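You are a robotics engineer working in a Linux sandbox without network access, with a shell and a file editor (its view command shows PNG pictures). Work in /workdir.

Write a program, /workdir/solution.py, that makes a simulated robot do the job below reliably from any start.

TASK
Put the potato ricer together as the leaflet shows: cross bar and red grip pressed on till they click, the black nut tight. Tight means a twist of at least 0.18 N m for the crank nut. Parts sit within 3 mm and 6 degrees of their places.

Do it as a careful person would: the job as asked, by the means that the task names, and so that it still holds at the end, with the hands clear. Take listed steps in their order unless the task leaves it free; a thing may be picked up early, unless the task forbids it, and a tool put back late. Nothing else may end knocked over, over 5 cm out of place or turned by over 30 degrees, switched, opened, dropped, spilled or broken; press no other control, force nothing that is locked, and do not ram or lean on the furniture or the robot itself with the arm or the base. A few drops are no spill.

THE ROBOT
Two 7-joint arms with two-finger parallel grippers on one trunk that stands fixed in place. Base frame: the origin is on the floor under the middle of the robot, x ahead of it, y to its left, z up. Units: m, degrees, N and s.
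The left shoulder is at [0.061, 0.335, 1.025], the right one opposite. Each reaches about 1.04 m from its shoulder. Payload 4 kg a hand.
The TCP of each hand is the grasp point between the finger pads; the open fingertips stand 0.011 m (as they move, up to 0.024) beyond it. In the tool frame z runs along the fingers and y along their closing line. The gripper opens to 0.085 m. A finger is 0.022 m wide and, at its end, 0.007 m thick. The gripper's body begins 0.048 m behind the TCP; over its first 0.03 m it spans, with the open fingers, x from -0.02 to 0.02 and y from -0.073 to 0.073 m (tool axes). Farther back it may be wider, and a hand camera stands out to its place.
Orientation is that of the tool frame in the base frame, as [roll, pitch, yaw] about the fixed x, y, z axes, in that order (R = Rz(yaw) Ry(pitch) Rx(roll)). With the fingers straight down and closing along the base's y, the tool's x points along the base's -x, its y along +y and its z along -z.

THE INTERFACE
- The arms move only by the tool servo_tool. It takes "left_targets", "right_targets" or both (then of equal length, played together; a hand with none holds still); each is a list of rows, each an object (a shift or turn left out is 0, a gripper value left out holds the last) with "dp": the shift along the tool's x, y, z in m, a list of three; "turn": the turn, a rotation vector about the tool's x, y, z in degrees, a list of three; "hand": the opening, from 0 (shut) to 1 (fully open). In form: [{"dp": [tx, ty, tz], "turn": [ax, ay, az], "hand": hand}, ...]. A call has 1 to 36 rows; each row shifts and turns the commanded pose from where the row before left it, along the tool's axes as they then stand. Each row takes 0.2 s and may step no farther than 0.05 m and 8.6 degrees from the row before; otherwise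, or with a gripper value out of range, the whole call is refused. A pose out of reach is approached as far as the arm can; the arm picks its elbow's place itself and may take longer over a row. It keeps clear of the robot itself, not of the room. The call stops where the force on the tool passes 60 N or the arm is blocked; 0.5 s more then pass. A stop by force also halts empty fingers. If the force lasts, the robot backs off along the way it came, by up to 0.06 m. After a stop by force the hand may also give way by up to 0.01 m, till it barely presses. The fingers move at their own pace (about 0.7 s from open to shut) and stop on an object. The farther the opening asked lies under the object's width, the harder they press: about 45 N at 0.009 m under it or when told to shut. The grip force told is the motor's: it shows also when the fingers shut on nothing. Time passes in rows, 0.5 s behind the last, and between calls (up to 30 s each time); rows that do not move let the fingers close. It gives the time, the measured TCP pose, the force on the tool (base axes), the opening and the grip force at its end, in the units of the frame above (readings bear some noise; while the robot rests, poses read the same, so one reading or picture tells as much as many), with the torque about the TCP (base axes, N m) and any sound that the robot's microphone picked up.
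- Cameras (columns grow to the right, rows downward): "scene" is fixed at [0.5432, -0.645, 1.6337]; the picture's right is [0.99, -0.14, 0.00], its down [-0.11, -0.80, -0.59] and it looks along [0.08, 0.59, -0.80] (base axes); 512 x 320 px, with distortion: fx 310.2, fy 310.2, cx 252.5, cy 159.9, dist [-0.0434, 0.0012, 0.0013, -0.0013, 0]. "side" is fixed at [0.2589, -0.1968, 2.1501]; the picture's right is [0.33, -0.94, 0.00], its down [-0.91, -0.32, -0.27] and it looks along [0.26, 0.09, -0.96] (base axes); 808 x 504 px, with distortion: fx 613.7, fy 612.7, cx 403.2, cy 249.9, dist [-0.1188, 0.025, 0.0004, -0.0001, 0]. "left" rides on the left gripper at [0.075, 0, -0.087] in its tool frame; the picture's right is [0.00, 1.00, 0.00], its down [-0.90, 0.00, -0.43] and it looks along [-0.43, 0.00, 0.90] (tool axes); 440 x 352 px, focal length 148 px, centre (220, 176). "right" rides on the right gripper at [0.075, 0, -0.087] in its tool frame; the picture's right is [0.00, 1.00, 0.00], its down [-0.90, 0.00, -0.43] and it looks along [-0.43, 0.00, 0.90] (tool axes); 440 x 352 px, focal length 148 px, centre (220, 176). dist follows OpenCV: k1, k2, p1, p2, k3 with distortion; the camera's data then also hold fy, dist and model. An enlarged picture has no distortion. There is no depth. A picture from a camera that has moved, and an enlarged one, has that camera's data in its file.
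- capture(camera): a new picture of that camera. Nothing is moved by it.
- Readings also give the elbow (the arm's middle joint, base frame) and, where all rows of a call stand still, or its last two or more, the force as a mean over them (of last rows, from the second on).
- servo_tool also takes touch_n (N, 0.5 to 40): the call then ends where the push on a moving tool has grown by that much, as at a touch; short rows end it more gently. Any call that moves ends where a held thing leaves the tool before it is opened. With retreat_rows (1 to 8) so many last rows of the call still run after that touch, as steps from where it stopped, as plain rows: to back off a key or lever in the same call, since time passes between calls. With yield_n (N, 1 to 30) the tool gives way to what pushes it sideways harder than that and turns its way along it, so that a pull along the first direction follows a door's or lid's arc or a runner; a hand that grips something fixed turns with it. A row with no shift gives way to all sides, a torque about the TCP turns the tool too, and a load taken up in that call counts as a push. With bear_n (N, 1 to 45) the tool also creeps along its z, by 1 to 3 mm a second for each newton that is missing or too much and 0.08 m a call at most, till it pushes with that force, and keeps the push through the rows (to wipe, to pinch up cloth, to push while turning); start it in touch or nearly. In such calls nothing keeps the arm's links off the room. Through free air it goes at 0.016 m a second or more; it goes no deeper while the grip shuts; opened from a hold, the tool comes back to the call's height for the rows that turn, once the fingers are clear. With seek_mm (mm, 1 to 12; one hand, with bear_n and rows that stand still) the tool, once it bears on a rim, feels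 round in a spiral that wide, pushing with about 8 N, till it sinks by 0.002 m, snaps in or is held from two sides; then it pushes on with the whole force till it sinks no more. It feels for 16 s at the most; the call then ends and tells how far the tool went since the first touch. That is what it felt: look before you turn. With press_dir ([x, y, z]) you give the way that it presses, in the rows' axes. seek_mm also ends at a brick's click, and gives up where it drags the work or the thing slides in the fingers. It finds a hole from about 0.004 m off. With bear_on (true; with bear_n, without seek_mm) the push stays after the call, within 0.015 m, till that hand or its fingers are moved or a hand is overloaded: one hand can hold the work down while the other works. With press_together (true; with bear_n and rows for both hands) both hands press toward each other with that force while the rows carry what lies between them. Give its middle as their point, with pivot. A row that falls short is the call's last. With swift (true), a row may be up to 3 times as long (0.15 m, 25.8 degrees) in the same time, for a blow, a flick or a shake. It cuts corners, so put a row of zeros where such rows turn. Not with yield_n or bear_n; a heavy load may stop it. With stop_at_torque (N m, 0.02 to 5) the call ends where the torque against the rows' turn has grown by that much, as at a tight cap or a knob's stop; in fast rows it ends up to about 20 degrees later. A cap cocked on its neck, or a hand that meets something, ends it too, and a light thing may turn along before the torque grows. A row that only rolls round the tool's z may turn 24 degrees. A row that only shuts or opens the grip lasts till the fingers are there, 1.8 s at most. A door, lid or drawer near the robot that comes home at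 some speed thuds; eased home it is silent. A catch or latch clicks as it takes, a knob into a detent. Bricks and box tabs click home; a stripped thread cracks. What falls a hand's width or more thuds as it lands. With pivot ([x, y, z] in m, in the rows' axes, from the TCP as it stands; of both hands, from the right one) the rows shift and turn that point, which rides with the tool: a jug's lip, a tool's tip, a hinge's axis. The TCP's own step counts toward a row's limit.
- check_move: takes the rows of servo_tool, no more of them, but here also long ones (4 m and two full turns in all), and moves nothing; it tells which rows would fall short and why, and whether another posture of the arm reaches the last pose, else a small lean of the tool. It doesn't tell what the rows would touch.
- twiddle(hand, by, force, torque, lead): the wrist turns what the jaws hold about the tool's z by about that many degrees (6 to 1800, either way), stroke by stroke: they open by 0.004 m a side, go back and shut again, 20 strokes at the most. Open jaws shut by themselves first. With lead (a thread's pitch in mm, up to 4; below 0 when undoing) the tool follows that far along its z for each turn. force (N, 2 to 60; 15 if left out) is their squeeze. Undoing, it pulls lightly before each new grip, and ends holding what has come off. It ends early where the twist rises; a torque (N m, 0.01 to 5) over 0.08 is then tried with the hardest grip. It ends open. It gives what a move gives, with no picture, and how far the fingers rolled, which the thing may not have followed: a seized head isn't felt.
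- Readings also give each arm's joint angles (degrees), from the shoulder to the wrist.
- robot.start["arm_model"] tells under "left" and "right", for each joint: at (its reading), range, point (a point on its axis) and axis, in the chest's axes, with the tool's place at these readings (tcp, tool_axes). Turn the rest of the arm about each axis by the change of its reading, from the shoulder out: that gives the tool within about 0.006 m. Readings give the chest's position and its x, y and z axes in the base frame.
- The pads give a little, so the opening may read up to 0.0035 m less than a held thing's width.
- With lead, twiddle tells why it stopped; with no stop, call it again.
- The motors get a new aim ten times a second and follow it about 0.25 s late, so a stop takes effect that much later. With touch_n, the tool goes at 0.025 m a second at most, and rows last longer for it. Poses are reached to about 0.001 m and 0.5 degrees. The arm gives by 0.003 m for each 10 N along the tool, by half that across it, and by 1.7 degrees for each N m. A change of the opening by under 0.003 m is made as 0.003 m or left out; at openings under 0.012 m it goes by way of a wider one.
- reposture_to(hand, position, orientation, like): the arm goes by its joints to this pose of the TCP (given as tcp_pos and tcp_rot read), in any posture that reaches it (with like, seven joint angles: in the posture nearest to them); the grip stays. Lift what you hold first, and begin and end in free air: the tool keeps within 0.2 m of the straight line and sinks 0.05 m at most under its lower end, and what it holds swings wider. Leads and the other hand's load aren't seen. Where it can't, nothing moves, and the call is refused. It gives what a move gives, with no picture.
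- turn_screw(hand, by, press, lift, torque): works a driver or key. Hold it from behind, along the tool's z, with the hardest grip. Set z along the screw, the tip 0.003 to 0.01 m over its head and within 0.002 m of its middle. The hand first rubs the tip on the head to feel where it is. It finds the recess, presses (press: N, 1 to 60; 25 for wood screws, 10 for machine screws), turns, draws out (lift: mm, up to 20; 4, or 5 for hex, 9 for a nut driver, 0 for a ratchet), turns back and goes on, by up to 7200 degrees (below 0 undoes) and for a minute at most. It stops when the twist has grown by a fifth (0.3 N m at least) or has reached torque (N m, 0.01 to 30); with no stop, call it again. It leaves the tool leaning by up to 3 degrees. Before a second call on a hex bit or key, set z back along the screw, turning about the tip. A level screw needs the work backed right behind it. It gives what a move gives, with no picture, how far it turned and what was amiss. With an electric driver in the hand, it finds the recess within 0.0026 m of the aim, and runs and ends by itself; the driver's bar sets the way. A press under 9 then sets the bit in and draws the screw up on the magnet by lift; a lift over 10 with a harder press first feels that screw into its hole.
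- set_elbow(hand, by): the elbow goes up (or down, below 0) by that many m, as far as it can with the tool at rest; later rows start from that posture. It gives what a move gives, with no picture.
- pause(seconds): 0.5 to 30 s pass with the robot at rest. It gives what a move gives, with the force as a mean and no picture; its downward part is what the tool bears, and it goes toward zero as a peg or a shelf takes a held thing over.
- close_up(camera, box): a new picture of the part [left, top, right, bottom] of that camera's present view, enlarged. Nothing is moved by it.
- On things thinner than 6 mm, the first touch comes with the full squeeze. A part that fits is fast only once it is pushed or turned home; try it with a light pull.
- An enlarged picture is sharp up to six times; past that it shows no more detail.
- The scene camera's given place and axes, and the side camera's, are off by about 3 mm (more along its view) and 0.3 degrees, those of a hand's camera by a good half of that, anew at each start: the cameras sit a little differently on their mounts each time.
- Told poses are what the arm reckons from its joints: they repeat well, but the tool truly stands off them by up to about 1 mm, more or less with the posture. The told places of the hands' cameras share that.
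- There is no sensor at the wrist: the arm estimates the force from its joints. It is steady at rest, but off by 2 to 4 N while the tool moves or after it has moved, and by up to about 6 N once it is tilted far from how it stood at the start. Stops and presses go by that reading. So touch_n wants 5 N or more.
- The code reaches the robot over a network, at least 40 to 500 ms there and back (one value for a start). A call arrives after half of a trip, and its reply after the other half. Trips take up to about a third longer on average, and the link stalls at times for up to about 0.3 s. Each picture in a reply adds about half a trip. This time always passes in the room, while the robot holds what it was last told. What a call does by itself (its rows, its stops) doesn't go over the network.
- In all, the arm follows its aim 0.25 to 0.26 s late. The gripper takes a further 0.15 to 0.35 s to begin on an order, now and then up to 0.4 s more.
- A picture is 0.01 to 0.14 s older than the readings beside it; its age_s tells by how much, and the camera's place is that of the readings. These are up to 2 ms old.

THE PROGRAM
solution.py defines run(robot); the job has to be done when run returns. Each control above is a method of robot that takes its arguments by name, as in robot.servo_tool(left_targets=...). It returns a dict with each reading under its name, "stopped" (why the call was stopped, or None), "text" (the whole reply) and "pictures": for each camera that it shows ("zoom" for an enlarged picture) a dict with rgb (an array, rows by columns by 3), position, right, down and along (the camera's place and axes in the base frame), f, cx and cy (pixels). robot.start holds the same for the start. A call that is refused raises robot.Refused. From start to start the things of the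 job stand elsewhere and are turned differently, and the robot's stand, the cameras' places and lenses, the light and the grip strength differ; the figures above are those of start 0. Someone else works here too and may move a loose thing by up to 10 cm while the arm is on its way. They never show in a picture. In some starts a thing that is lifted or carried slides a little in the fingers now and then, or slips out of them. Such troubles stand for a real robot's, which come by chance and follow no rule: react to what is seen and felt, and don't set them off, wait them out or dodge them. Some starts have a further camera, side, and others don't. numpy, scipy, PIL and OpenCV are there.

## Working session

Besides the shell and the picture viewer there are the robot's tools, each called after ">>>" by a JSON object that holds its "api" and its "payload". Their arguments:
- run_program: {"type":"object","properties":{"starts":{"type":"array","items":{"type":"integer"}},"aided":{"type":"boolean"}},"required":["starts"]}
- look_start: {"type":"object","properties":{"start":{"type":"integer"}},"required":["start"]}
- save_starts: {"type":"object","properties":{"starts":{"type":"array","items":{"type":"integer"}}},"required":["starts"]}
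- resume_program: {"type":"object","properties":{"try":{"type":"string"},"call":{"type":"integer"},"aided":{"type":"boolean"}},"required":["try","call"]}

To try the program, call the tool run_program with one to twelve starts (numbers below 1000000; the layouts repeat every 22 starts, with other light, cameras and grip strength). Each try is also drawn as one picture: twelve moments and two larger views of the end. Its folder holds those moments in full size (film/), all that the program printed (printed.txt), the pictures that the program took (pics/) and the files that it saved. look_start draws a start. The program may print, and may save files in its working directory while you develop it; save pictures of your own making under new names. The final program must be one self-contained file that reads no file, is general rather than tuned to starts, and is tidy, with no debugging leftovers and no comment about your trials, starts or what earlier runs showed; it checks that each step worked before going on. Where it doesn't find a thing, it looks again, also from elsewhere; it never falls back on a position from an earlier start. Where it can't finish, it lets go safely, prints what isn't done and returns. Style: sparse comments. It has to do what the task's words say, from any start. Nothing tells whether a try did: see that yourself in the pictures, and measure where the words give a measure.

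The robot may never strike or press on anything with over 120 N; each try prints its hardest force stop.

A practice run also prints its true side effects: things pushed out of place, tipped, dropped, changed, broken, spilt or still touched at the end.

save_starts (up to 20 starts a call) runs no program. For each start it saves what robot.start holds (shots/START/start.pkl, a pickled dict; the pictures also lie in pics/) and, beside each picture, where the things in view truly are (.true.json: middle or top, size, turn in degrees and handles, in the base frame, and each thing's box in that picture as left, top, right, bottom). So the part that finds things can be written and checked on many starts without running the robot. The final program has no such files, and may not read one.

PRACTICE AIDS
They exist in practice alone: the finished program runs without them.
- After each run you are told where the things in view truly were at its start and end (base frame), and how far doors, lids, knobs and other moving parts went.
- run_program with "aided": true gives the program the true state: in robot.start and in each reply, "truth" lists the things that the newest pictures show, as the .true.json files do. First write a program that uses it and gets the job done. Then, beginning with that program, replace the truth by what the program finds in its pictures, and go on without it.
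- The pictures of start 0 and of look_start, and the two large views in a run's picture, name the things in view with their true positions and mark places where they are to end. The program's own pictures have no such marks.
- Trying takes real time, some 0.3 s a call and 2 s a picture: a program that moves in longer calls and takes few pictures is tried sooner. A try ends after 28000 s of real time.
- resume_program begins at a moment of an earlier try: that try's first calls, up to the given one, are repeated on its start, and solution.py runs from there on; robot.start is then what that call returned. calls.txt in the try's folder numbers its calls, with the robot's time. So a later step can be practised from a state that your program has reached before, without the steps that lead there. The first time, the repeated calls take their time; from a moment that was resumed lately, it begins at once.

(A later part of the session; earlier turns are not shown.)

```bash
cd /workdir; cat dev/src/50_plan.py; sed -n 1,260p dev/src/60_job.py
```

```text
# ---------------------------------------------------------------- planning

# width: across the grasp; floor: height of the fingertips on the part; waist: where it is taken if it lies;
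# seat: height of its base when on; entry: where that first meets the assembly; period: of its yaw, 0 if round.
Part = namedtuple('Part', 'width floor waist seat entry period')
PARTS = {
    'disc': Part(0.014, 0.0050, None, 0.770, 0.780, 0),
    'paddle': Part(0.010, 0.0460, 0.072, 0.773, 0.793, 180),
    'spring': Part(0.017, 0.0210, 0.025, 0.801, 0.882, 0),
    'bar': Part(0.022, 0.0040, None, 0.834, 0.871, 180),
    'crank': Part(0.022, 0.0022, None, 0.859, 0.882, 360),
    'nut': Part(0.029, 0.0030, 0.010, 0.877, 0.882, 0),
    'grip': Part(0.028, 0.0160, 0.025, 0.865, 0.887, 0),
}
TIGHT_NUT = 0.871
CRANK_RADIUS = 0.072
TILTS = (0, 10, 20, 30, 40, -10, -20, -30, -40)
HEADINGS = np.arange(-180, 180, 15)
ROOM = 0.012
SPREAD = 0.016

Grasp = namedtuple('Grasp', 'tool width exact')
Move = namedtuple('Move', 'cost hand grasp goal approach slide')


def pinch(point, floor, heading, tilt, width, roll=0, corner=0.006):
    """The tool pose whose pads reach down to floor along the plumb line through point."""
    R, tip = tool_axes(heading, tilt, roll), finger_reach(width)
    contact = R @ [-corner * np.clip(tilt / (25 if corner < 0.008 else 5), -1, 1), 0, tip - 0.011 + corner]
    depth = np.abs(R[2]) @ [0.011, (width + SPREAD) / 2 + 0.006, tip]
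    return pose(at(point - contact, floor + depth), R)


def holds(name, T, awkward):
    """Where a part can be taken: (point, floor, heading, width, extra cost); None marks a grasp fit for assembly."""
    part, base, yaw = PARTS[name], T[:3, 3], yaw_of(T)
    if lies(T):
        along, corners, found = bearing(T[:3, 2]), apply(T, MODELS[name].corners), []
        for shift, twist in itertools.product(*[(0, -0.006, 0.006), (0, -8, 8)] if awkward else [(0,), (0,)]):
            point = apply(T, (0, 0, part.waist + shift))
            floor = max(point[2] - (0.005 if name == 'nut' else 0.012), TABLE + 0.002)
            found += [(point, floor, along + twist + a, part.width, abs(twist) / 8 + abs(shift) * 100) for a in (0, 180)]
        for a in range(15, 166, 5 if awkward else 15) if name == 'grip' else ():
            across = corners @ unit(along + a + 90)
            point = (corners[across.argmin()] + corners[across.argmax()]) / 2
            found += [(point, TABLE + 0.002, along + a + b, np.ptp(across), 2) for b in (0, 180)]
        return found
    floor, headings = base[2] + part.floor, range(0, 360, 5) if awkward else HEADINGS
    found = [(base, floor, heading, part.width, None) for heading in ((yaw, yaw + 180) if name in ('bar', 'crank') else headings)]
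    if name == 'crank':
        found += [(apply(T, (CRANK_RADIUS, 0, 0)), base[2] + 0.009, heading, 0.008, 1.5) for heading in headings]
    if name == 'bar':
        found += [(apply(T, (x, 0, 0)), floor, yaw + a, part.width, abs(x) / 0.04)
                  for x in (-0.075, -0.05, -0.025, 0.025, 0.05, 0.075) for a in (0, 180)]
        found += [(base, base[2] + 0.016, heading, part.width, 1.5) for heading in headings]
    return found


def grasps(name, T, awkward=False):
    """Grasps with a cost for each. The awkward ones lean sideways too; they only serve to fetch a part."""
    tilts = range(-45, 71, 5) if awkward else TILTS + (45, 52, 60) * lies(T)
    rolls = (0, -8, 8, -15, 15) if awkward else (0,)
    return [(Grasp(pinch(point, floor, heading, tilt, width, roll), width, extra is None and not roll),
             (tilt / 30) ** 2 + 0.3 * (tilt < 0) + (extra or 0) + 0.3 * abs(roll))
            for point, floor, heading, width, extra in holds(name, T, awkward) for tilt in tilts for roll in rolls]


def crowding(room):
    return np.inf if room < 0.003 else 4 * (1 - min(room / ROOM, 1)) ** 2


def cheapest(*moves):
    return min(filter(None, moves), key=lambda move: move.cost, default=None)


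class Obstacles:
    def __init__(self, things, keep=None):
        self.points = np.vstack([apply(T, model.skin) for model, T in things] + [[(0, 0, 0)]])
        if keep:
            self.points = self.points[keep(self.points)]
        self.known = {}

    def tree(self):
        return cKDTree(self.points)

    def room(self, tool, gap):
        """The least distance between the gripper and anything; the pads may come nearer to the table."""
        key = np.round(np.r_[tool[:3].ravel(), gap] * 1000).astype(int).tobytes()
            boxes = hand_boxes(gap)
            lowest = tool[2, 3] + np.minimum(*(boxes * tool[2, :3]).transpose(1, 0, 2)).sum(1) - TABLE
            local = (self.points - tool[:3, 3]) @ tool[:3, :3]
            local = local[(np.abs(local[:, 0] - 0.022) < 0.105) & (np.abs(local[:, 1]) < 0.1) & (local[:, 2] < 0.05)]
            outside = np.maximum(np.maximum(boxes[:, None, 0] - local, local - boxes[:, None, 1]), 0)
            self.known[key] = min(np.sqrt((outside ** 2).sum(-1).min(initial=0.025 ** 2)), lowest[:4].min() + 0.010, lowest[4:].min())

    def part_room(self, name, T):
        skin = MODELS[name].skin
        return min(self.tree.query(apply(T, skin[::1 + len(skin) // 700]), distance_upper_bound=0.03)[0].min(), 0.03)

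    def room_along(self, tool, gap, shift):
        steps = np.linspace(0, 1, 2 + int(norm(shift) / 0.02))
        return min(self.room(shifted(tool, s * shift), gap) for s in steps)


def way_out(name, T, obstacles):
    """The level shifts after which a part can be lifted straight up, shortest first."""
    def clear_above(shift):
        return all(obstacles.part_room(name, shifted(T, shift + UP * z)) > min(0.008, z / 3) for z in np.arange(0.004, 0.12, 0.008))

    if clear_above(np.zeros(3)):
        return [np.zeros(3)]
    found, now = [], min(obstacles.part_room(name, T) - 0.001, 0.004)
    for angle in yaw_of(T) + np.arange(0, 360, 30):
        for length in np.arange(0.01, 0.22, 0.01):
            if obstacles.part_room(name, shifted(T, length * unit(angle) + 0.002 * UP)) < now:
                break
            if clear_above((length - 0.01) * unit(angle)):
                found.append(length * unit(angle))
                break
    return sorted(found, key=norm) or [np.zeros(3)]


class Planner:
    """Chooses hand, grasp and goal for one part, with the other things as they stand."""

    def __init__(self, hands, name, things, seats, barred):
        self.hands, self.name, self.seats, self.barred = hands, name, seats, barred
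        self.around = Obstacles(things)
        axis = seats[0][0][:2, 3]
        self.at_seat = Obstacles(things, lambda p: norm(p[:, :2] - axis) > 0.0135)

    def taking(self, hand, T, grasp, slides):
        """The cost of getting at a grasp and away with the part, the way in and the way out."""
        tool, gap, best = grasp.tool, grasp.width + SPREAD, (np.inf, None, None)
        if self.around.room(tool, gap) < 0.003:
            return best
        height = apply(T, MODELS[self.name].corners)[:, 2].max() + finger_reach(gap) + 0.02 - tool[2, 3]
        for slide in slides[:4]:
            out = min(self.around.room_along(tool, grasp.width, slide), self.around.room_along(shifted(tool, slide), grasp.width, 0.1 * UP))
            out = crowding(out) + 10 * norm(slide) + hand.strain(shifted(tool, slide + 0.03 * UP))
            for approach in (UP * height, tool[:3, 2] * height / tool[2, 2]):
                cost = out + crowding(self.around.room_along(tool, gap, approach)) + hand.strain(shifted(tool, approach))
                if cost < best[0] - 0.5:
                    best = (cost, approach, slide)
        return best

    def best(self, T, goals, seating=False, awkward=False):
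        """The cheapest move of the part from T to one of the goals, which are (pose, cost)."""
        options = [g for g in grasps(self.name, T, awkward) if g[0].exact or not seating]
        if not options or not goals:
            return None
        tools = np.array([g.tool for g, _ in options])
        ends = np.array([G for G, _ in goals])[None] @ (inverse(T) @ tools)[:, None]
        lift = PARTS[self.name].entry + 0.012 - goals[0][0][2, 3] if seating else 0.03
        raised = ends.copy()
        raised[..., 2, 3] += lift
        costs = np.array([c for _, c in options])[:, None] + np.array([c for _, c in goals])
        costs = np.where((ends[..., 2, 2] < (-0.3 if awkward else -0.45)) & (np.abs(ends[..., 2, 1] - tools[:, None, 2, 1]) < 0.1), costs + 3 * (1 + ends[..., 2, 2]) ** 2, np.inf)
        costs = np.array([costs + 2 * h.strain(tools)[:, None] + (2 if seating else 1) * h.strain(raised) for h in self.hands])
        there, slides = self.at_seat if seating else self.around, way_out(self.name, T, self.around)
        best = Move(np.inf, *[None] * 5)
        for h, g in zip(*np.unravel_index(np.argsort(costs.min(2), axis=None), costs.shape[:2])):
            hand, grasp = self.hands[h], options[g][0]
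            if not costs[h, g].min() < best.cost:
                break
            if any(hand is other and np.abs(grasp.tool - tool).max() < 0.1 for other, tool in self.barred):
                continue
            extra, approach, slide = self.taking(hand, T, grasp, slides)
            for k in np.argsort(costs[h, g]):
                cost = costs[h, g, k] + max(extra - 2 * hand.strain(grasp.tool), 0)
                if not cost < best.cost:
                    break
                cost += crowding(there.room_along(ends[g, k], grasp.width + 0.012, lift * UP))
                if cost < best.cost:
                    best = Move(cost, hand, grasp, goals[k][0], approach, slide)
        return best if best.hand else None

    def spots(self, table_room, near):
        """A few free places on the table that are handy for either arm or for both."""
        need = MODELS[self.name].radius + 0.025
        places = np.array([(x, y, TABLE + 0.01) for x in np.arange(0.50, 0.78, 0.02) for y in np.arange(-0.56, 0.57, 0.02)])
        flat = cKDTree(self.around.points[self.around.points[:, 2] < 0.95, :2])
        room = np.minimum(flat.query(places[:, :2])[0], table_room(places) - 0.01) - need
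        found = []
        for wish in (near, (0.62, 0.33), (0.62, -0.33), (0.55, 0.1), (0.55, -0.1)):
            costs = norm(places[:, :2] - wish[:2]) + 2 * np.maximum(0.03 - room, 0) + 9 * (room < -0.01)
            if costs.min() < 9 and all(norm(places[costs.argmin()] - p) > 0.05 for p in found):
                found.append(places[costs.argmin()])
        return [at(p, 0) for p in found]

    def plan(self, T, table_room):
        """The next move: onto the assembly if that is easy, else to a handier pose on the table."""
        direct = None if lies(T) else self.best(T, self.seats, seating=True)
        if direct and direct.cost < 7:
            return direct, True
        spots, standing, stages = self.spots(table_room, T[:3, 3]), resting(self.name, STANDING), []
        for spot in spots:
            onward = None
            for yaw in HEADINGS:
                G = upright(spot, yaw) @ standing
                if onward is None or PARTS[self.name].period and yaw % 30 == 0:
                    onward = self.best(G, self.seats, seating=True) or False
                if onward and (yaw % 30 == 0 or not PARTS[self.name].period):
                    stages.append((G, 5 + onward.cost + norm((spot - T[:3, 3])[:2])))
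        staged = self.best(T, stages)
        if lies(T) and (staged is None or staged.cost > 14):
            lying, turns = resting(self.name, spin(UP, -yaw_of(T)) @ T[:3, :3]), []
            for spot, yaw in itertools.product(spots, range(0, 360, 45)):
                G = upright(spot, yaw) @ lying
                onward = self.best(G, stages)
                if onward:
                    turns.append((G, 5 + onward.cost + norm((spot - T[:3, 3])[:2])))
            staged, stages = cheapest(staged, self.best(T, turns)), turns
        if staged is None or staged.cost > 20:
            staged = cheapest(staged, self.best(T, stages, awkward=True))
        if direct and (staged is None or direct.cost < staged.cost):
            return direct, True
        if staged is None:
            raise Trouble(f'no hand can get at the {NAMES[self.name]}')
        return staged, False


# ---------------------------------------------------------------- the job

LOOKOUTS = ((0.72, 0.36), (0.55, 0.10), (0.58, 0.56), (0.74, 0.14))
FEET = (30, 150, 270)
TIGHT = 0.26
RUN_DOWN = 2000
DRAW_UP = 180


class Job:
    def __init__(self, robot):
        self.rig = Rig(robot)
        self.hands = self.rig.hands
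        self.places, self.fitted, self.leaflet, self.table_room = {}, [], None, None
        self.barred, self.doubted, self.shown = [], [], None
        self.clicks_before = self.wound = self.free_until = 0

    # ------------------------------------------------------------ looking

    def things(self, *without):
        held = [hand.held[0] for hand in self.hands if hand.held]
        found = [(MODELS[name], T) for name, T in self.places.items() if name not in (*without, *held)]
        return found + ([self.leaflet] if self.leaflet else [])

    def beside(self, hand):
        other = self.rig.other(hand)
        return [(hand_model(5 * round(other.gap * 200)), other.tool)]

    def wide_views(self, hand):
        width, height = hand.lens.size
        return [hand.picture([x * width, 0.057 * height, (x + 0.568) * width, 0.625 * height]) for x in (0.216, 0.216 * (1 + hand.side))]

    def begin(self):
        for hand in self.hands:
            if not hand.can([hand.home]):
                hand.aim[3] += 360 * hand.side
            if hand.gap < 0.084:
                hand.jaws(FULL_GAP)
        waiting = self.hands
        for forward in (0.19, 0.12, 0.23):
            self.rig.move_both([shifted(hand.home, (forward, 0, 0)) for hand in self.hands])
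            waiting = [hand for hand in waiting if not hand.calibrate()]
            if not waiting:
                break
        self.rig.move_both([hand.home for hand in self.hands])
        for hand in self.hands:
            hand.posture = hand.joints

    def park(self, hand, *needed):
        """Takes a hand to its rest, or aside if the other one needs to get to poses near that."""
        goal = hand.aside if any(hand.side * T[1, 3] > 0.14 for T in needed) else hand.home
        if hand.miss(goal)[0] > 0.01 or hand.miss(goal)[1] > 5:
            self.travel(hand, goal)
            if goal is hand.home and not hand.held:
                hand.restore_posture()

    def innermost_first(self):
        return sorted(self.hands, key=lambda hand: hand.side * hand.tool[1, 3])

    def survey(self, wanted):
        """Finds the bowl and the loose parts, from more and more places until the wanted one has shown."""
        views = []
        for hand in self.innermost_first():
            self.park(hand)
        for hand in self.hands:
            views += self.wide_views(hand)
        for lookout, hand in [(None, None), *itertools.product(LOOKOUTS, self.hands)]:
            if hand:
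                self.travel(hand, pose((lookout[0], lookout[1] * hand.side, 1.08), tool_axes(0, 22)))
                views += self.wide_views(hand)
            seen = wanted in self.interpret(views) and (wanted == 'bowl' or self.confirm(wanted))
            if hand:
                self.park(hand)
            if seen:
                return
        raise Trouble(f'the {NAMES[wanted]} is nowhere to be seen')

    def confirm(self, name):
        """Checks a find in an enlarged picture of the camera that sees it best."""
        points = apply(self.places[name], MODELS[name].skin[::20])

        def merit(hand):
            eye = apply(hand.tool, hand.mount)
            return (1.2 - hand.hidden(hand.tool, points, self.things(name)).mean()) / norm(points[0] - eye)

        fit = self.identify(max(self.hands, key=merit), name)
        if fit:
            self.places[name] = fit.T
        return bool(fit)

    def interpret(self, views):
        survey = Survey(views)
        bowl = survey.bowl()
        if bowl is None:
            return []
        known = self.places.get('bowl')
        if known is None or norm(bowl[:3, 3] - known[:3, 3]) > 0.005 or abs(wrap(yaw_of(bowl) - yaw_of(known))) > 3:
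            self.bowl_is_at(bowl)
        found = ['bowl', *self.fitted]
        for name in found:
            survey.strike(MODELS[name], self.places[name])
        self.leaflet, self.table_room = survey.leaflet() or self.leaflet, survey.inside
        if self.leaflet:
            survey.strike(*self.leaflet)
        for name in RESTS:
            if name not in found and all(not hand.held or hand.held[0] != name for hand in self.hands):
                T = survey.part(name, [p for n, p in self.doubted if n == name])
                self.places.pop(name, None)
                if T is not None:
                    self.places[name] = T
                    survey.strike(MODELS[name], T)
                    found.append(name)
        return found

    def bowl_is_at(self, T):
        for name in self.fitted:
            self.places[name] = T @ inverse(self.places['bowl']) @ self.places[name]
        self.places['bowl'] = T

    def vantage(self, hand, tool, model, T, others):
        """A pose level with tool from which the camera sees a thing well and nearly from above."""
        obstacles, middle = self.obstacles(hand), apply(T, model.middle)
        ahead, over, options = unit(yaw_of(tool)), at(middle - apply(tool, hand.mount), 0), []
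        shifts = [over + x * ahead + y * np.cross(UP, ahead) for x in (-0.05, -0.025, 0, 0.025, 0.05) for y in (0, -0.035, 0.035)]
        for shift in shifts + [0 * over, 0.5 * over]:
            there = shifted(tool, shift)
            eye = apply(there, hand.mount)
            points = apply(T, model.outline(T, eye, 0.02 if model.radius > 0.04 else 0.008)[0])
            hidden = hand.hidden(there, points, others)
            slant = norm((eye - middle)[:2]) / (eye - middle)[2]
            options.append((6 * hidden.mean() + 3 * slant ** 2 + 3 * norm(shift) + 0.3 * float(hand.strain(there)), there))
        for cost, there in sorted(options, key=lambda o: o[0]):
            if cost < np.inf and self.room(hand, obstacles, there) > 0.008:
                return there
        return tool

    def fit_loose(self, views, name, T, reach, turn):
        turns = [(UP, turn)] if PARTS[name].period or name == 'nut' or lies(T) else []
        return Fit(views, MODELS[name], T, level(reach), turns, self.things(name))

    def identify(self, hand, name):
        """The fit of a loose part near its known place, however it lies; None if it isn't there."""
        model, T = MODELS[name], self.places[name]
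        middle = apply(T, model.middle)
        view = hand.look(middle, model.radius + 0.025)
        survey = Survey([view])
        for thing in self.things(name):
            survey.strike(*thing)
        guesses = [T] + [found[0][1] for found in survey.candidates(name) if found]
        guesses += [turned(G, apply(G, model.middle), UP, 180) for G in guesses if name == 'crank' or lies(G)]
        fits = [self.fit_loose([view], name, G, 0.008, 15) for G in guesses]
        rates = [fit.score + 0.5 * survey.match(name, fit.T)[0] - 0.03 * (fit is not fits[0]) for fit in fits]
        fit = fits[int(np.argmax(rates))]
        if max(rates) > 0.47 and fit.score > 0.2:
            return fit
        self.doubted.append((name, middle))
        return None

    def inspect(self, hand, name, focus):
        """The pose of a loose part from close by, most exact around the focus."""
        model, T, fit = MODELS[name], self.places[name], self.identify(hand, name)
        if not fit:
            raise Trouble(f'the {NAMES[name]} is not where it was')
        same = model.radius > 0.04 and apart(fit.T, T)[1] < 20
        focus = apply(fit.T @ inverse(T), focus) if same else apply(fit.T, model.middle)
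        return self.fit_loose(fit.views + [hand.look(focus, 0.03)], name, fit.T, 0.002, 3).T

    def track_bowl(self, hand):
        """Looks at the bowl and tells how far it has moved."""
        T = self.places['bowl']
        view = hand.look(apply(T, (0, 0, 0.1)), 0.11)
        others = [(MODELS[name], self.places[name]) for name in self.fitted] + self.beside(hand)
        fit = Fit([view], MODELS['bowl'], T, level(0.012), [(UP, 5)], others, pivot=T[:3, 3])
        found = fit.T
        if fit.score < 0.3:
            found = Survey([hand.picture([0, 0, *hand.lens.size])]).bowl()
            if found is None:
                raise Trouble('the bowl is not where it was')
        self.bowl_is_at(found)
        return norm(found[:3, 3] - T[:3, 3]), view

    def target(self, name):
        """The model and the name of what a part goes onto."""
        under = {'disc': 'bowl', 'paddle': 'disc', 'grip': 'crank'}.get(name, 'paddle')
        return {'bowl': RIM_MODEL, 'paddle': SHAFT_MODEL}.get(under, MODELS[under]), under

    def sight(self, hand, name, tool):
        """Takes the hand to where it sees the place of a part, and measures that place."""
        model, under = self.target(name)
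        for _ in range(3):
            others = [(MODELS[n], self.places[n]) for n in self.fitted if n != under]
            before = self.places['bowl']
            seen = PIN_MODEL if name == 'grip' else model
            self.travel(hand, self.vantage(hand, tool, seen, self.places[under], others))
            moved, view = self.track_bowl(hand)
            if moved < 0.015:
                break
            tool = shifted(tool, self.places['bowl'][:3, 3] - before[:3, 3])
        others = [(MODELS[n], self.places[n]) for n in self.fitted if n != under]
        if name == 'crank':
            self.places[under] = Fit([view], MODELS[under], self.places[under], level(0.002), [(UP, 90)], others).T
        if name == 'grip':
            self.crank_is_at(self.crank_from(view))
            T = self.places[under]
            fit = Fit([hand.look(apply(T, (CRANK_RADIUS, 0, 0.02)), 0.02), view], model, T, level(0.003), [(UP, 3)], others)
        elif name == 'paddle':
            T = at_axis(self.places[under], self.places['bowl'])
            fit = Fit([hand.look(apply(T, (0, 0, 0.015)), 0.02), view], model, T, level(0.004))
        elif name != 'disc':
            fit = self.shaft_from(hand, others)
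        else:
            return
        if fit.score < 0.12:
            raise Trouble(f'the {NAMES[under]} is not in its place')
        self.places[under] = fit.T

    def shaft_from(self, hand, others):
        """The fit of the shaft's tip, which is told from its shadow by the topmost part around it."""
        top, T = self.fitted[-1], at_axis(self.places['paddle'], self.places['bowl'])
        view = hand.look(apply(T, (0, 0, 0.1)), 0.02)
        start = at_axis(self.places[top], T)
        around = Fit([view], MODELS[top], start, level(0.005), [(UP, 3)] * bool(PARTS[top].period), pivot=start[:3, 3])
        return Fit([view], SHAFT_MODEL, at_axis(T, around.T), level(0.0015), [(UP, 3)], others)

    def crank_from(self, view):
        """The pose of the crank, which may have turned any way. Its tip tells it from the cross bar."""
        hub, others = self.places['crank'][:3, 3], [(MODELS['nut'], self.places['nut'])]
        tip, offset = (MODELS['grip'], pose((CRANK_RADIUS, 0, 0.004))) if 'grip' in self.fitted else (PIN_MODEL, np.eye(4))
        found = []
        for yaw in range(0, 360, 30):
            end = Fit([view], tip, upright(hub, yaw) @ offset, [(unit(yaw), 0.003), (UP, 0.003)], [(UP, 16)], others, hub, 0)
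            whole = Fit([view], MODELS['crank'], upright(hub, yaw_of(end.T)), level(0.002), [(UP, 2)], others, hub)
            found.append((end.score * min(1, end.seen / 0.6) * (whole.score + 0.1), end, whole))
        _, end, whole = max(found, key=lambda f: f[0])
        if end.score < 0.2:
            raise Trouble('the end of the crank is not to be seen')
        return whole.T

    def held_pose(self, hand, G):
        """Where the held part shows in the tool frame, searched from G, and how much better that fits."""
        model, T = MODELS[hand.held[0]], hand.tool @ G
        pads = apply(hand.tool, (0, 0, 0.015))
        view = hand.look((apply(T, model.middle) + pads) / 2, min(model.radius + 0.008, 0.06))
        in_bowl = norm((pads - self.places['bowl'][:3, 3])[:2]) < 0.08
        view.blockers[-1:] = self.things(*['bowl'] * bool(in_bowl))
        x, y, z = hand.tool[:3, :3].T
        still = Fit([view], model, T, [(x, 0.0003), (y, 0.0003), (z, 0.0003)], [(y, 0.3)], pivot=pads)
        fit = Fit([view], model, T, [(np.cross(y, UP), 0.003), (y, 0.0008), (UP, 0.008)], [(y, 12)], pivot=pads, stiffness=0.05)
        return (inverse(hand.tool) @ fit.T, fit.score - still.score) if fit.score > 0.2 and fit.seen > 0.25 else (G, 0)

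    # ------------------------------------------------------------ moving

    def obstacles(self, hand):
        return Obstacles(self.things() + self.beside(hand))

    def room(self, hand, obstacles, tool, gap=0.0):
        room = obstacles.room(tool, max(gap, hand.gap))
        if hand.held:
            name, T = hand.held[0], tool @ hand.held[1]
```

```bash
cd /workdir; sed -n 261,700p dev/src/60_job.py
```

```text
            room = min(room, obstacles.part_room(name, T), apply(T, MODELS[name].corners)[:, 2].min() - TABLE)
        return room

    def travel(self, hand, goal, gap=None, within=0.002):
        """Goes to a pose by the lowest route that is clear, and above all loose parts if it is long."""
        obstacles, here = self.obstacles(hand), hand.aimed()
        ends = [self.room(hand, obstacles, T, gap or 0) for T in (here, goal)]
        tops = [apply(T, MODELS[n].corners)[:, 2].max() for n, T in self.places.items()
                if n not in ('bowl', *self.fitted) and not (hand.held and hand.held[0] == n)]
        hang = (here[2, 3] - apply(here @ hand.held[1], MODELS[hand.held[0]].corners)[:, 2].min()) if hand.held else 0
        far = norm((goal - here)[:2, 3]) > 0.13
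        lowest = max(tops + [TABLE]) + max(hang, 0.028) + 0.012 if far else 0
        routes = [[goal]] if min(here[2, 3], goal[2, 3]) >= lowest else []
        for height in np.arange(max(lowest, min(here[2, 3], goal[2, 3])), 1.2, 0.025):
            up, over = (hand.pulled_in(shifted(T, UP * max(height - T[2, 3], 0))) for T in (here, goal))
            half = (hand.coordinates(up) + hand.coordinates(over)) / 2
            routes.append([up, hand.pulled_in(pose(half[:3], tool_axes(*half[3:]))), over, goal])
        best = (np.inf, None)
        for k, route in enumerate(routes):
            cost = 0.05 * k
            for point in hand.course(route, 0.015, 8)[1:]:
                T = pose(point[:3], tool_axes(*point[3:]))
                room = self.room(hand, obstacles, T, gap or 0)
                wish = min(0.02, *(spare - 0.002 + 0.15 * norm((T - end)[:2, 3]) for spare, end in zip(ends, (here, goal))))
                blocked = room < min(wish, 0.003) - 0.001 or norm(T[:3, 3] - WRIST * T[:3, 2] - hand.shoulder) > REACH + 0.008
                cost += np.inf if blocked else (max(wish - room, 0) / 0.008) ** 2
                if cost >= best[0]:
                    break
            else:
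                best = (cost, route)
        if best[1] is None:
            raise Trouble(f'the {hand.name} hand has no free way')
        hand.move(*best[1], gap=gap, within=within)

    def let_go(self, hand, name, T):
        """Opens the fingers and lifts them clear of the part that now stands at T."""
        hand.held, self.places[name] = None, T
        hand.jaws(hand.gap + 0.013)
        self.withdraw(hand, name)

    def withdraw(self, hand, name):
        tops = [apply(self.places[n], MODELS[n].corners)[:, 2].max() for n in (self.fitted if name in self.fitted else [name])]
        here, obstacles = hand.aimed(), self.obstacles(hand)
        height = max(max(tops) + 0.04 - here[2, 3], 0.01)
        ways = [UP * height, here[:3, 2] * height / here[2, 2]]
        way = max(ways, key=lambda w: min(obstacles.room_along(shifted(here, w / 3), hand.gap, w * 2 / 3), 0.004)
                  - float(hand.strain(shifted(here, w)) == np.inf))
        hand.move(shifted(here, way), within=0.005)

    # ------------------------------------------------------------ the steps

    def seat(self, name, yaw):
        """The pose of a part on the assembly, with a yaw as near to the given one as it may have."""
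        under = self.places[self.target(name)[1]]
        if name in ('bar', 'crank'):
            yaw += wrap(yaw_of(self.places['bowl' if name == 'bar' else 'paddle']) - yaw, 180)
        return upright(at(apply(under, (CRANK_RADIUS * (name == 'grip'), 0, 0)), PARTS[name].seat), yaw)

    def seats(self, name):
        if name == 'paddle':
            handy = bearing(self.places['bowl'][:3, 3] - self.hands[0].shoulder)
            return [(self.seat(name, handy + a), (wrap(a, 180) / 40) ** 2) for a in HEADINGS]
        if name in ('bar', 'crank'):
            first = yaw_of(self.seat(name, 0))
            return [(self.seat(name, first + a), 0) for a in (0, 180)]
        return [(self.seat(name, a), 0) for a in HEADINGS]

    def planner(self, name):
        return Planner(self.hands, name, self.things(name), self.seats(name), self.barred)

    def reach_for(self, name):
        """Plans a move, and looks at the part from close by until the plan suits what it sees."""
        for _ in range(12):
            T = self.places[name]
            move, final = self.planner(name).plan(T, self.table_room)
            hand, tool, gap = move.hand, move.grasp.tool, move.grasp.width + SPREAD
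            above, end = shifted(tool, move.approach), move.goal @ inverse(T) @ tool
            self.park(self.rig.other(hand), hand.tool, tool, end)
            if not hand.can([above, tool, above, shifted(end, UP * (PARTS[name].entry + 0.01 - PARTS[name].seat if final else 0.03)), end]):
                if hand.flipped():
                    self.park(hand)
                else:
                    self.barred.append((hand, tool))
                continue
            hand.gap, was = gap, hand.gap
            lookout = self.vantage(hand, above, MODELS[name], T, self.things(name))
            hand.gap = was
            self.travel(hand, lookout, gap)
            seen = self.places[name] = self.inspect(hand, name, tool[:3, 3])
            tool = seen @ inverse(T) @ tool
            if (apart(seen, T)[1] < 20 and hand.strain(tool) < np.inf
                    and Obstacles(self.things(name)).room_along(tool, gap, move.approach) > 0.002):
                return move._replace(grasp=move.grasp._replace(tool=tool)), final
        raise Trouble(f'no hand can get at the {NAMES[name]}')

    def take(self, name, move):
        hand, (tool, width, exact), T = move.hand, move.grasp, self.places[name]
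        self.travel(hand, shifted(tool, move.approach), within=0.001)
        blocked = hand.feel(-move.approach, 10) and hand.miss(tool)[0] > 0.004
        if not blocked:
            hand.move(tool, within=0.001)
            hand.jaws(0)
        if blocked or not min(width, PARTS[name].width) - 0.0045 < hand.gap < width + 0.004:
            self.barred.append((hand, tool))
            hand.jaws(width + SPREAD)
            hand.move(shifted(tool, move.approach))
            raise Trouble(f"the fingers {'touched something above' if blocked else 'missed'} the {NAMES[name]}")
        G = inverse(hand.tool) @ T
        G[1, 3] = (inverse(tool) @ T)[1, 3]
        hand.held = (name, G)
        self.shown = self.held_pose(hand, G)[0]
        if norm(move.slide):
            hand.move(shifted(hand.aimed(), 0.002 * UP))
            if hand.feel(move.slide, 9):
                raise Trouble(f'the {NAMES[name]} is caught')
        hand.move(shifted(hand.aimed(), 0.025 * UP), within=0.005)

    def follow_slide(self, hand):
        """Takes account of how the held part has slid in the fingers."""
        name, G = hand.held
        shown, gain = self.held_pose(hand, self.shown)
        if gain > 0.06:
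            hand.held, self.shown = (name, shown @ inverse(self.shown) @ G), shown

    def set_down(self, hand, goal):
        name = hand.held[0]
        self.travel(hand, shifted(goal @ inverse(hand.held[1]), 0.02 * UP))
        self.follow_slide(hand)
        hand.move(shifted(goal @ inverse(hand.held[1]), 0.008 * UP))
        hand.feel(-0.018 * UP, 6)
        self.let_go(hand, name, goal)

    def insert(self, hand, goal):
        name, part = hand.held[0], PARTS[hand.held[0]]
        rise = part.entry - part.seat

        def height():
            return (hand.tool @ hand.held[1])[2, 3] - part.seat

        for attempt in range(3):
            lift = max(rise + 0.012, 0.858 - part.seat)
            self.sight(hand, name, shifted(goal @ inverse(hand.held[1]), lift * UP))
            goal = self.seat(name, yaw_of(goal))
            self.follow_slide(hand)
            tool = goal @ inverse(hand.held[1])
            hand.move(shifted(tool, lift * UP), shifted(tool, (rise + 0.004) * UP), within=0.0005)
            free = hand.force
            hand.feel(-(rise + 0.009) * UP)
            for _ in range(4):
                before = height()
                if before < 0.0028:
                    break
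                hand.bear(10, seek_mm=3)
                hand.ease(free)
                if height() > 0.0028:
                    hand.feel(-(height() + 0.005) * UP, 9)
                if height() > before - 0.0015:
                    break
            if height() < 0.0028:
                self.follow_slide(hand)
            if height() < 0.0028:
                drag = at((hand.tool - tool)[:3, 3], 0)
                self.bowl_is_at(shifted(self.places['bowl'], drag))
                return shifted(goal, drag), free
            hand.move(shifted(hand.aimed(), (lift - height()) * UP), within=0.004)
        raise Trouble(f'the {NAMES[name]} does not go on')

    def press_home(self, name):
        """Presses on the top of the bar's hub or of the grip with the fingertips until it clicks."""
        if self.rig.clicks > self.clicks_before:
            return
        gap, height = 0.015 if name == 'bar' else 0.0, MODELS[name].corners[:, 2].max()

        def on_top(heading, tilt):
            return pinch(self.places[name][:3, 3], self.places[name][2, 3] + height, heading, tilt, gap, corner=0.009)

        _, hand, heading, tilt = min(((h.strain(shifted(on_top(a, t), 0.03 * UP)) + (t / 12) ** 2 + sum(h.miss(on_top(a, t)) * np.array([10, 0.02])), h, a, t)
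                                      for h in self.hands for a in HEADINGS for t in TILTS), key=lambda o: o[0])
        self.park(self.rig.other(hand))
        if hand.miss(on_top(heading, tilt))[0] > 0.1:
            self.sight(hand, name, shifted(on_top(heading, tilt), 0.045 * UP))
            self.places[name] = self.seat(name, yaw_of(self.places[name]))
        tool = on_top(heading, tilt)
        self.travel(hand, shifted(tool, 0.033 * UP), gap)
        hand.move(shifted(tool, 0.006 * UP), within=0.0007)
        free = hand.force
        hand.feel(-0.012 * UP)
        for force in (22, 32, 40, 45):
            if self.rig.clicks == self.clicks_before:
                hand.bear(force, 6)
        if self.rig.clicks == self.clicks_before:
            hand.feel(-0.003 * UP, 9)
        hand.ease(free)
        hand.move(shifted(tool, 0.033 * UP), within=0.004)
        if self.rig.clicks == self.clicks_before:
            raise Trouble(f'the {NAMES[name]} does not click')

    def put_on(self, name):
        for _ in range(5):
            move, final = self.reach_for(name)
            hand = move.hand
            self.take(name, move)
            if final:
                self.clicks_before = self.rig.clicks
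                T, free = self.insert(hand, move.goal)
                hand.bear(18 if name in ('bar', 'grip') else 8)
                hand.ease(free)
                self.fitted.append(name)
                self.let_go(hand, name, T)
                return
            self.set_down(hand, move.goal)
        raise Trouble(f'the {NAMES[name]} cannot be brought into a handy pose')

    # ------------------------------------------------------------ the nut

    def on_nut(self, heading, tilt):
        return pinch(self.places['nut'][:3, 3], TIGHT_NUT + 0.0025, heading, tilt, PARTS['nut'].width)

    def post(self, direction):
        """The pose in which shut fingers stand in the way of the crank's pin."""
        return pinch(self.places['nut'][:3, 3] + 0.066 * unit(direction), PARTS['crank'].seat + 0.0105, direction + 180, 62, 0, corner=0.009)

    def sweep(self, hand, obstacles):
        """The tilt and the range of headings in which a hand turns the nut best, with a merit."""
        best = (-np.inf, 0, 0, 0)
        facing = bearing(self.places['nut'][:3, 3] - hand.shoulder)
        for tilt in (0, 7, 14, 21, 28, 35):
            run = []
            for heading in facing + np.arange(-130, 131, 10):
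                tool = self.on_nut(heading, tilt)
                fine = hand.strain(shifted(tool, 0.01 * UP)) < 3 and obstacles.room(tool, 0.045) > 0.012
                run = run + [heading] if fine else []
                if run:
                    best = max(best, (min(run[-1] - run[0], 200) - tilt, tilt, run[0], run[-1]))
        return best

    def around_nut(self, *extra):
        axis = self.places['nut'][:2, 3]
        return Obstacles(self.things('crank') + list(extra), lambda p: (norm(p[:, :2] - axis) > 0.05) & (p[:, 2] > 0.85))

    def turning_pair(self, hands):
        """The hand that turns the nut, and the direction in which the other one stops the crank."""
        options, around = [], Obstacles(self.things('crank'))
        for hand in hands:
            other = self.rig.other(hand)
            for offset in (-15, 0, 15, 30, 45, 60):
                direction = bearing(other.shoulder - self.places['nut'][:3, 3]) - offset * other.side
                tool = self.post(direction)
                if abs(wrap(direction - yaw_of(self.places['crank']))) > 25 and other.strain(tool) < 3 and around.room(tool, 0) > 0.008:
                    merit = self.sweep(hand, self.around_nut((hand_model(0), tool)))[0]
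                    options.append((merit - 0.3 * abs(offset - 25), hand, direction))
        merit, hand, direction = max(options, key=lambda o: o[0], default=(-np.inf, None, None))
        if merit < -20:
            raise Trouble('the hands cannot both get at the crank')
        return hand, direction

    def over_nut(self, hand):
        """Measures the nut and the crank with a hand's own camera."""
        _, tilt, low, high = self.sweep(hand, self.around_nut(*self.beside(hand)))
        tool = shifted(self.on_nut((low + high) / 2, tilt), 0.045 * UP)
        self.travel(hand, self.vantage(hand, hand.pulled_in(tool), MODELS['nut'], self.places['nut'], []), 0.045)
        _, view = self.track_bowl(hand)
        T = self.places['nut']
        fit = Fit([hand.look(apply(T, (0, 0, 0.015)), 0.025)], MODELS['nut'], T, level(0.004), [(UP, 15)], stiffness=0.005)
        if fit.score < 0.2:
            raise Trouble('the nut is not on its stud')
        self.places['nut'] = fit.T
        self.crank_is_at(upright(at(fit.T[:3, 3], PARTS['crank'].seat), yaw_of(self.places['crank'])))
        self.crank_is_at(self.crank_from(view))

    def crank_is_at(self, T):
        if 'grip' in self.fitted:
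            self.places['grip'] = T @ inverse(self.places['crank']) @ self.places['grip']
        self.places['crank'] = T

    def down_to_nut(self, hand, heading, tilt):
        self.travel(hand, hand.pulled_in(shifted(self.on_nut(heading, tilt), 0.035 * UP)), 0.045)
        hand.move(shifted(self.on_nut(heading, tilt), 0.022 * UP), within=0.001)
        if hand.feel(-0.022 * UP, 10) and hand.miss(self.on_nut(heading, tilt))[0] > 0.004:
            raise Trouble('the fingers touched something above the nut')

    def swing(self, hand, heading, tilt, pace=8.0):
        """Turns the hand about the nut by at most pace degrees a row."""
        count = 1 + int(abs(heading - hand.aim[3]) / pace)
        poses = [self.on_nut(h, tilt) for h in np.linspace(hand.aim[3], heading, count + 1)[1:]]
        hand.follow(poses, turn=pace + 0.5, **({'swift': True} if pace > 8 else {}))

    def swing_limit(self, hand, heading, tilt):
        """How far toward a heading the arm can turn about the nut in its present posture."""
        ends = np.linspace(heading, hand.aim[3], 2 + int(abs(heading - hand.aim[3]) / 12))
        return next((end for end in ends if hand.can([self.on_nut(h, tilt) for h in np.linspace(hand.aim[3], end, 5)])), hand.aim[3])

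    def grasp_nut(self, hand):
        hand.jaws(0)
        if not 0.024 < hand.gap < 0.033:
            hand.jaws(0.045)
            raise Trouble('the fingers missed the nut')

    def tighten(self):
        """One hand turns the nut while the other stops the crank; the push on that hand measures the twist."""
        hand, _ = self.turning_pair(self.hands)
        stop = self.rig.other(hand)
        self.park(stop)
        self.over_nut(hand)
        _, direction = self.turning_pair([hand])
        post, back = self.post(direction), 0.05 * unit(direction) + 0.03 * UP
        _, tilt, low, high = self.sweep(hand, self.around_nut((hand_model(0), post)))
        self.down_to_nut(hand, (low + high) / 2, tilt)
        self.travel(stop, shifted(post, back), 0)
        stop.move(post, within=0.001)
        low, high = (self.swing_limit(hand, end, tilt) for end in (low, high))
        self.wound = self.free_until = self.wound - (yaw_of(self.places['crank']) - direction - 10) % 360
        self.crank_is_at(upright(self.places['crank'][:3, 3], direction + 10))
        if high - low < 30:
            raise Trouble(f'the {hand.name} hand has no room to turn the nut')
        limit, twists = max(self.wound, RUN_DOWN) + 900, [0]
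        while (min(twists) < TIGHT or self.wound < self.free_until + DRAW_UP) and self.wound < limit:
            twists = self.stroke(hand, stop, tilt, low, high, unit(direction - 80), twists[-1])
        stop.move(shifted(post, back))
        self.withdraw(hand, 'nut')
        self.places['nut'][2, 3] = TIGHT_NUT
        self.park(stop)
        if np.median(twists) < 0.2:
            raise Trouble('the nut does not get tight')

    def stroke(self, hand, stop, tilt, low, high, tangent, twist):
        """Turns the nut through the sweep, or until the twist is high, and gives the twists on the way.

        The nut drags while it levels the crank, so only a stroke that is hard from its start shows it tight.
        """
        self.swing(hand, high, tilt, 23)
        hand.move(self.on_nut(high, tilt), within=0.001)
        free, twists = stop.force, []
        self.grasp_nut(hand)
        while hand.aim[3] > low + 5 and max(twists, default=0) < TIGHT + 0.07:
            step = min(max(RUN_DOWN - self.wound, 30) if twist < 0.12 else 20, hand.aim[3] - low)
            self.swing(hand, hand.aim[3] - step, tilt, 8 if step <= 30 else 16 if tilt else 23)
            self.wound, twist = self.wound + step, (stop.force - free) @ tangent * CRANK_RADIUS
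            twists.append(twist)
            if twist < 0.12 and self.wound - step < self.free_until + 1:
                self.free_until = self.wound
        hand.jaws(0.042)
        return twists

    def turn_crank(self, yaws, within):
        """Turns the crank by its tight nut to the nearest of the yaws."""
        hand = max(self.hands, key=lambda h: self.sweep(h, self.around_nut())[0] - 100 * norm((h.tool - self.places['nut'])[:3, 3]))
        self.park(self.rig.other(hand))
        for _ in range(6):
            self.over_nut(hand)
            angle = min((wrap(yaw - yaw_of(self.places['crank'])) for yaw in yaws), key=abs)
            if abs(angle) < within:
                return
            _, tilt, low, high = self.sweep(hand, self.around_nut(*self.beside(hand)))
            angle = np.clip(angle, low - high, high - low)
            self.down_to_nut(hand, (low + high - angle) / 2, tilt)
            angle = self.swing_limit(hand, hand.aim[3] + angle, tilt) - hand.aim[3]
            self.grasp_nut(hand)
            self.swing(hand, hand.aim[3] + angle, tilt)
            hand.jaws(0.042)
            self.crank_is_at(turned(self.places['crank'], self.places['crank'][:3, 3], UP, angle))
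            self.withdraw(hand, 'nut')
        raise Trouble('the crank does not turn to its place')

    def crank_over_foot(self):
        """Pressing on the crank's pin tips the bowl unless the pin is above a foot."""
        yaws = [yaw_of(self.places['bowl']) + foot for foot in FEET]
        self.turn_crank([yaw for yaw in yaws if abs(wrap(yaw - 180)) < 125], 12)

    # ------------------------------------------------------------ the whole

    def make_safe(self):
        """Puts down what is held and takes the hands out of the way."""
        for hand in self.innermost_first():
            hand.sync()
            if hand.held:
                name, T = hand.held[0], hand.tool @ hand.held[1]
                R = min((spin(UP, a) @ R for R, _ in RESTS[name] for a in range(0, 360, 5)), key=lambda R: np.abs(R - T[:3, :3]).sum())
                goals = [shifted(resting(name, R), spot) for spot in self.planner(name).spots(self.table_room, T[:3, 3])]
                self.set_down(hand, min(goals, key=lambda G: hand.strain(G @ inverse(hand.held[1]))))
            elif hand.gap < 0.035 and hand.miss(hand.home)[0] > 0.01:
                hand.jaws(hand.gap + 0.013)
            self.park(hand)

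    @staticmethod
    def lower_and_leave(hand):
        if hand.held:
            hand.feel((TABLE - hand.tool[2, 3]) * UP, 6)
            hand.held = None
        hand.jaws(hand.gap + 0.013)
        hand.move(hand.pulled_in(shifted(hand.aimed(), max(1.0 - hand.tool[2, 3], 0.01) * UP)), within=0.01)

    def steps(self):
        steps = []
        for name in PARTS:
            steps.append((f'put on the {NAMES[name]}', name, functools.partial(self.put_on, name)))
            if name in ('bar', 'grip'):
                steps.append((f'press the {NAMES[name]} home', None, functools.partial(self.press_home, name)))
            if name == 'nut':
                steps += [('tighten the nut', None, self.tighten), ('turn the crank over a foot', None, self.crank_over_foot)]
        return steps + [('turn the crank away from the handle', None, lambda: self.turn_crank([yaw_of(self.places['bowl'])], 3))]

    def attempt(self, name, action):
        self.barred, trouble = [], None
        for attempt in range(10):
            try:
                if trouble:
                    print(f'Trying again: {trouble}.')
                    self.make_safe()
                if trouble or name or any(hand.flipped() for hand in self.hands):
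                    self.survey(name or 'bowl')
                return action()
            except Trouble as error:
                trouble = error
        raise trouble

    def run(self):
        steps = self.steps()
        try:
            self.begin()
            while steps:
                self.attempt(*steps[0][1:])
                steps.pop(0)
            print('The potato ricer is put together.')
        except Trouble as trouble:
            print(f"Gave up, since {trouble}. Not done: {', '.join(step[0] for step in steps)}.")
        try:
            self.make_safe()
        except Trouble as trouble:
            print(f'The hands are not back at rest: {trouble}.')
            for hand in self.hands:
                with contextlib.suppress(Trouble):
                    self.lower_and_leave(hand)


def run(robot):
    Job(robot).run()
```

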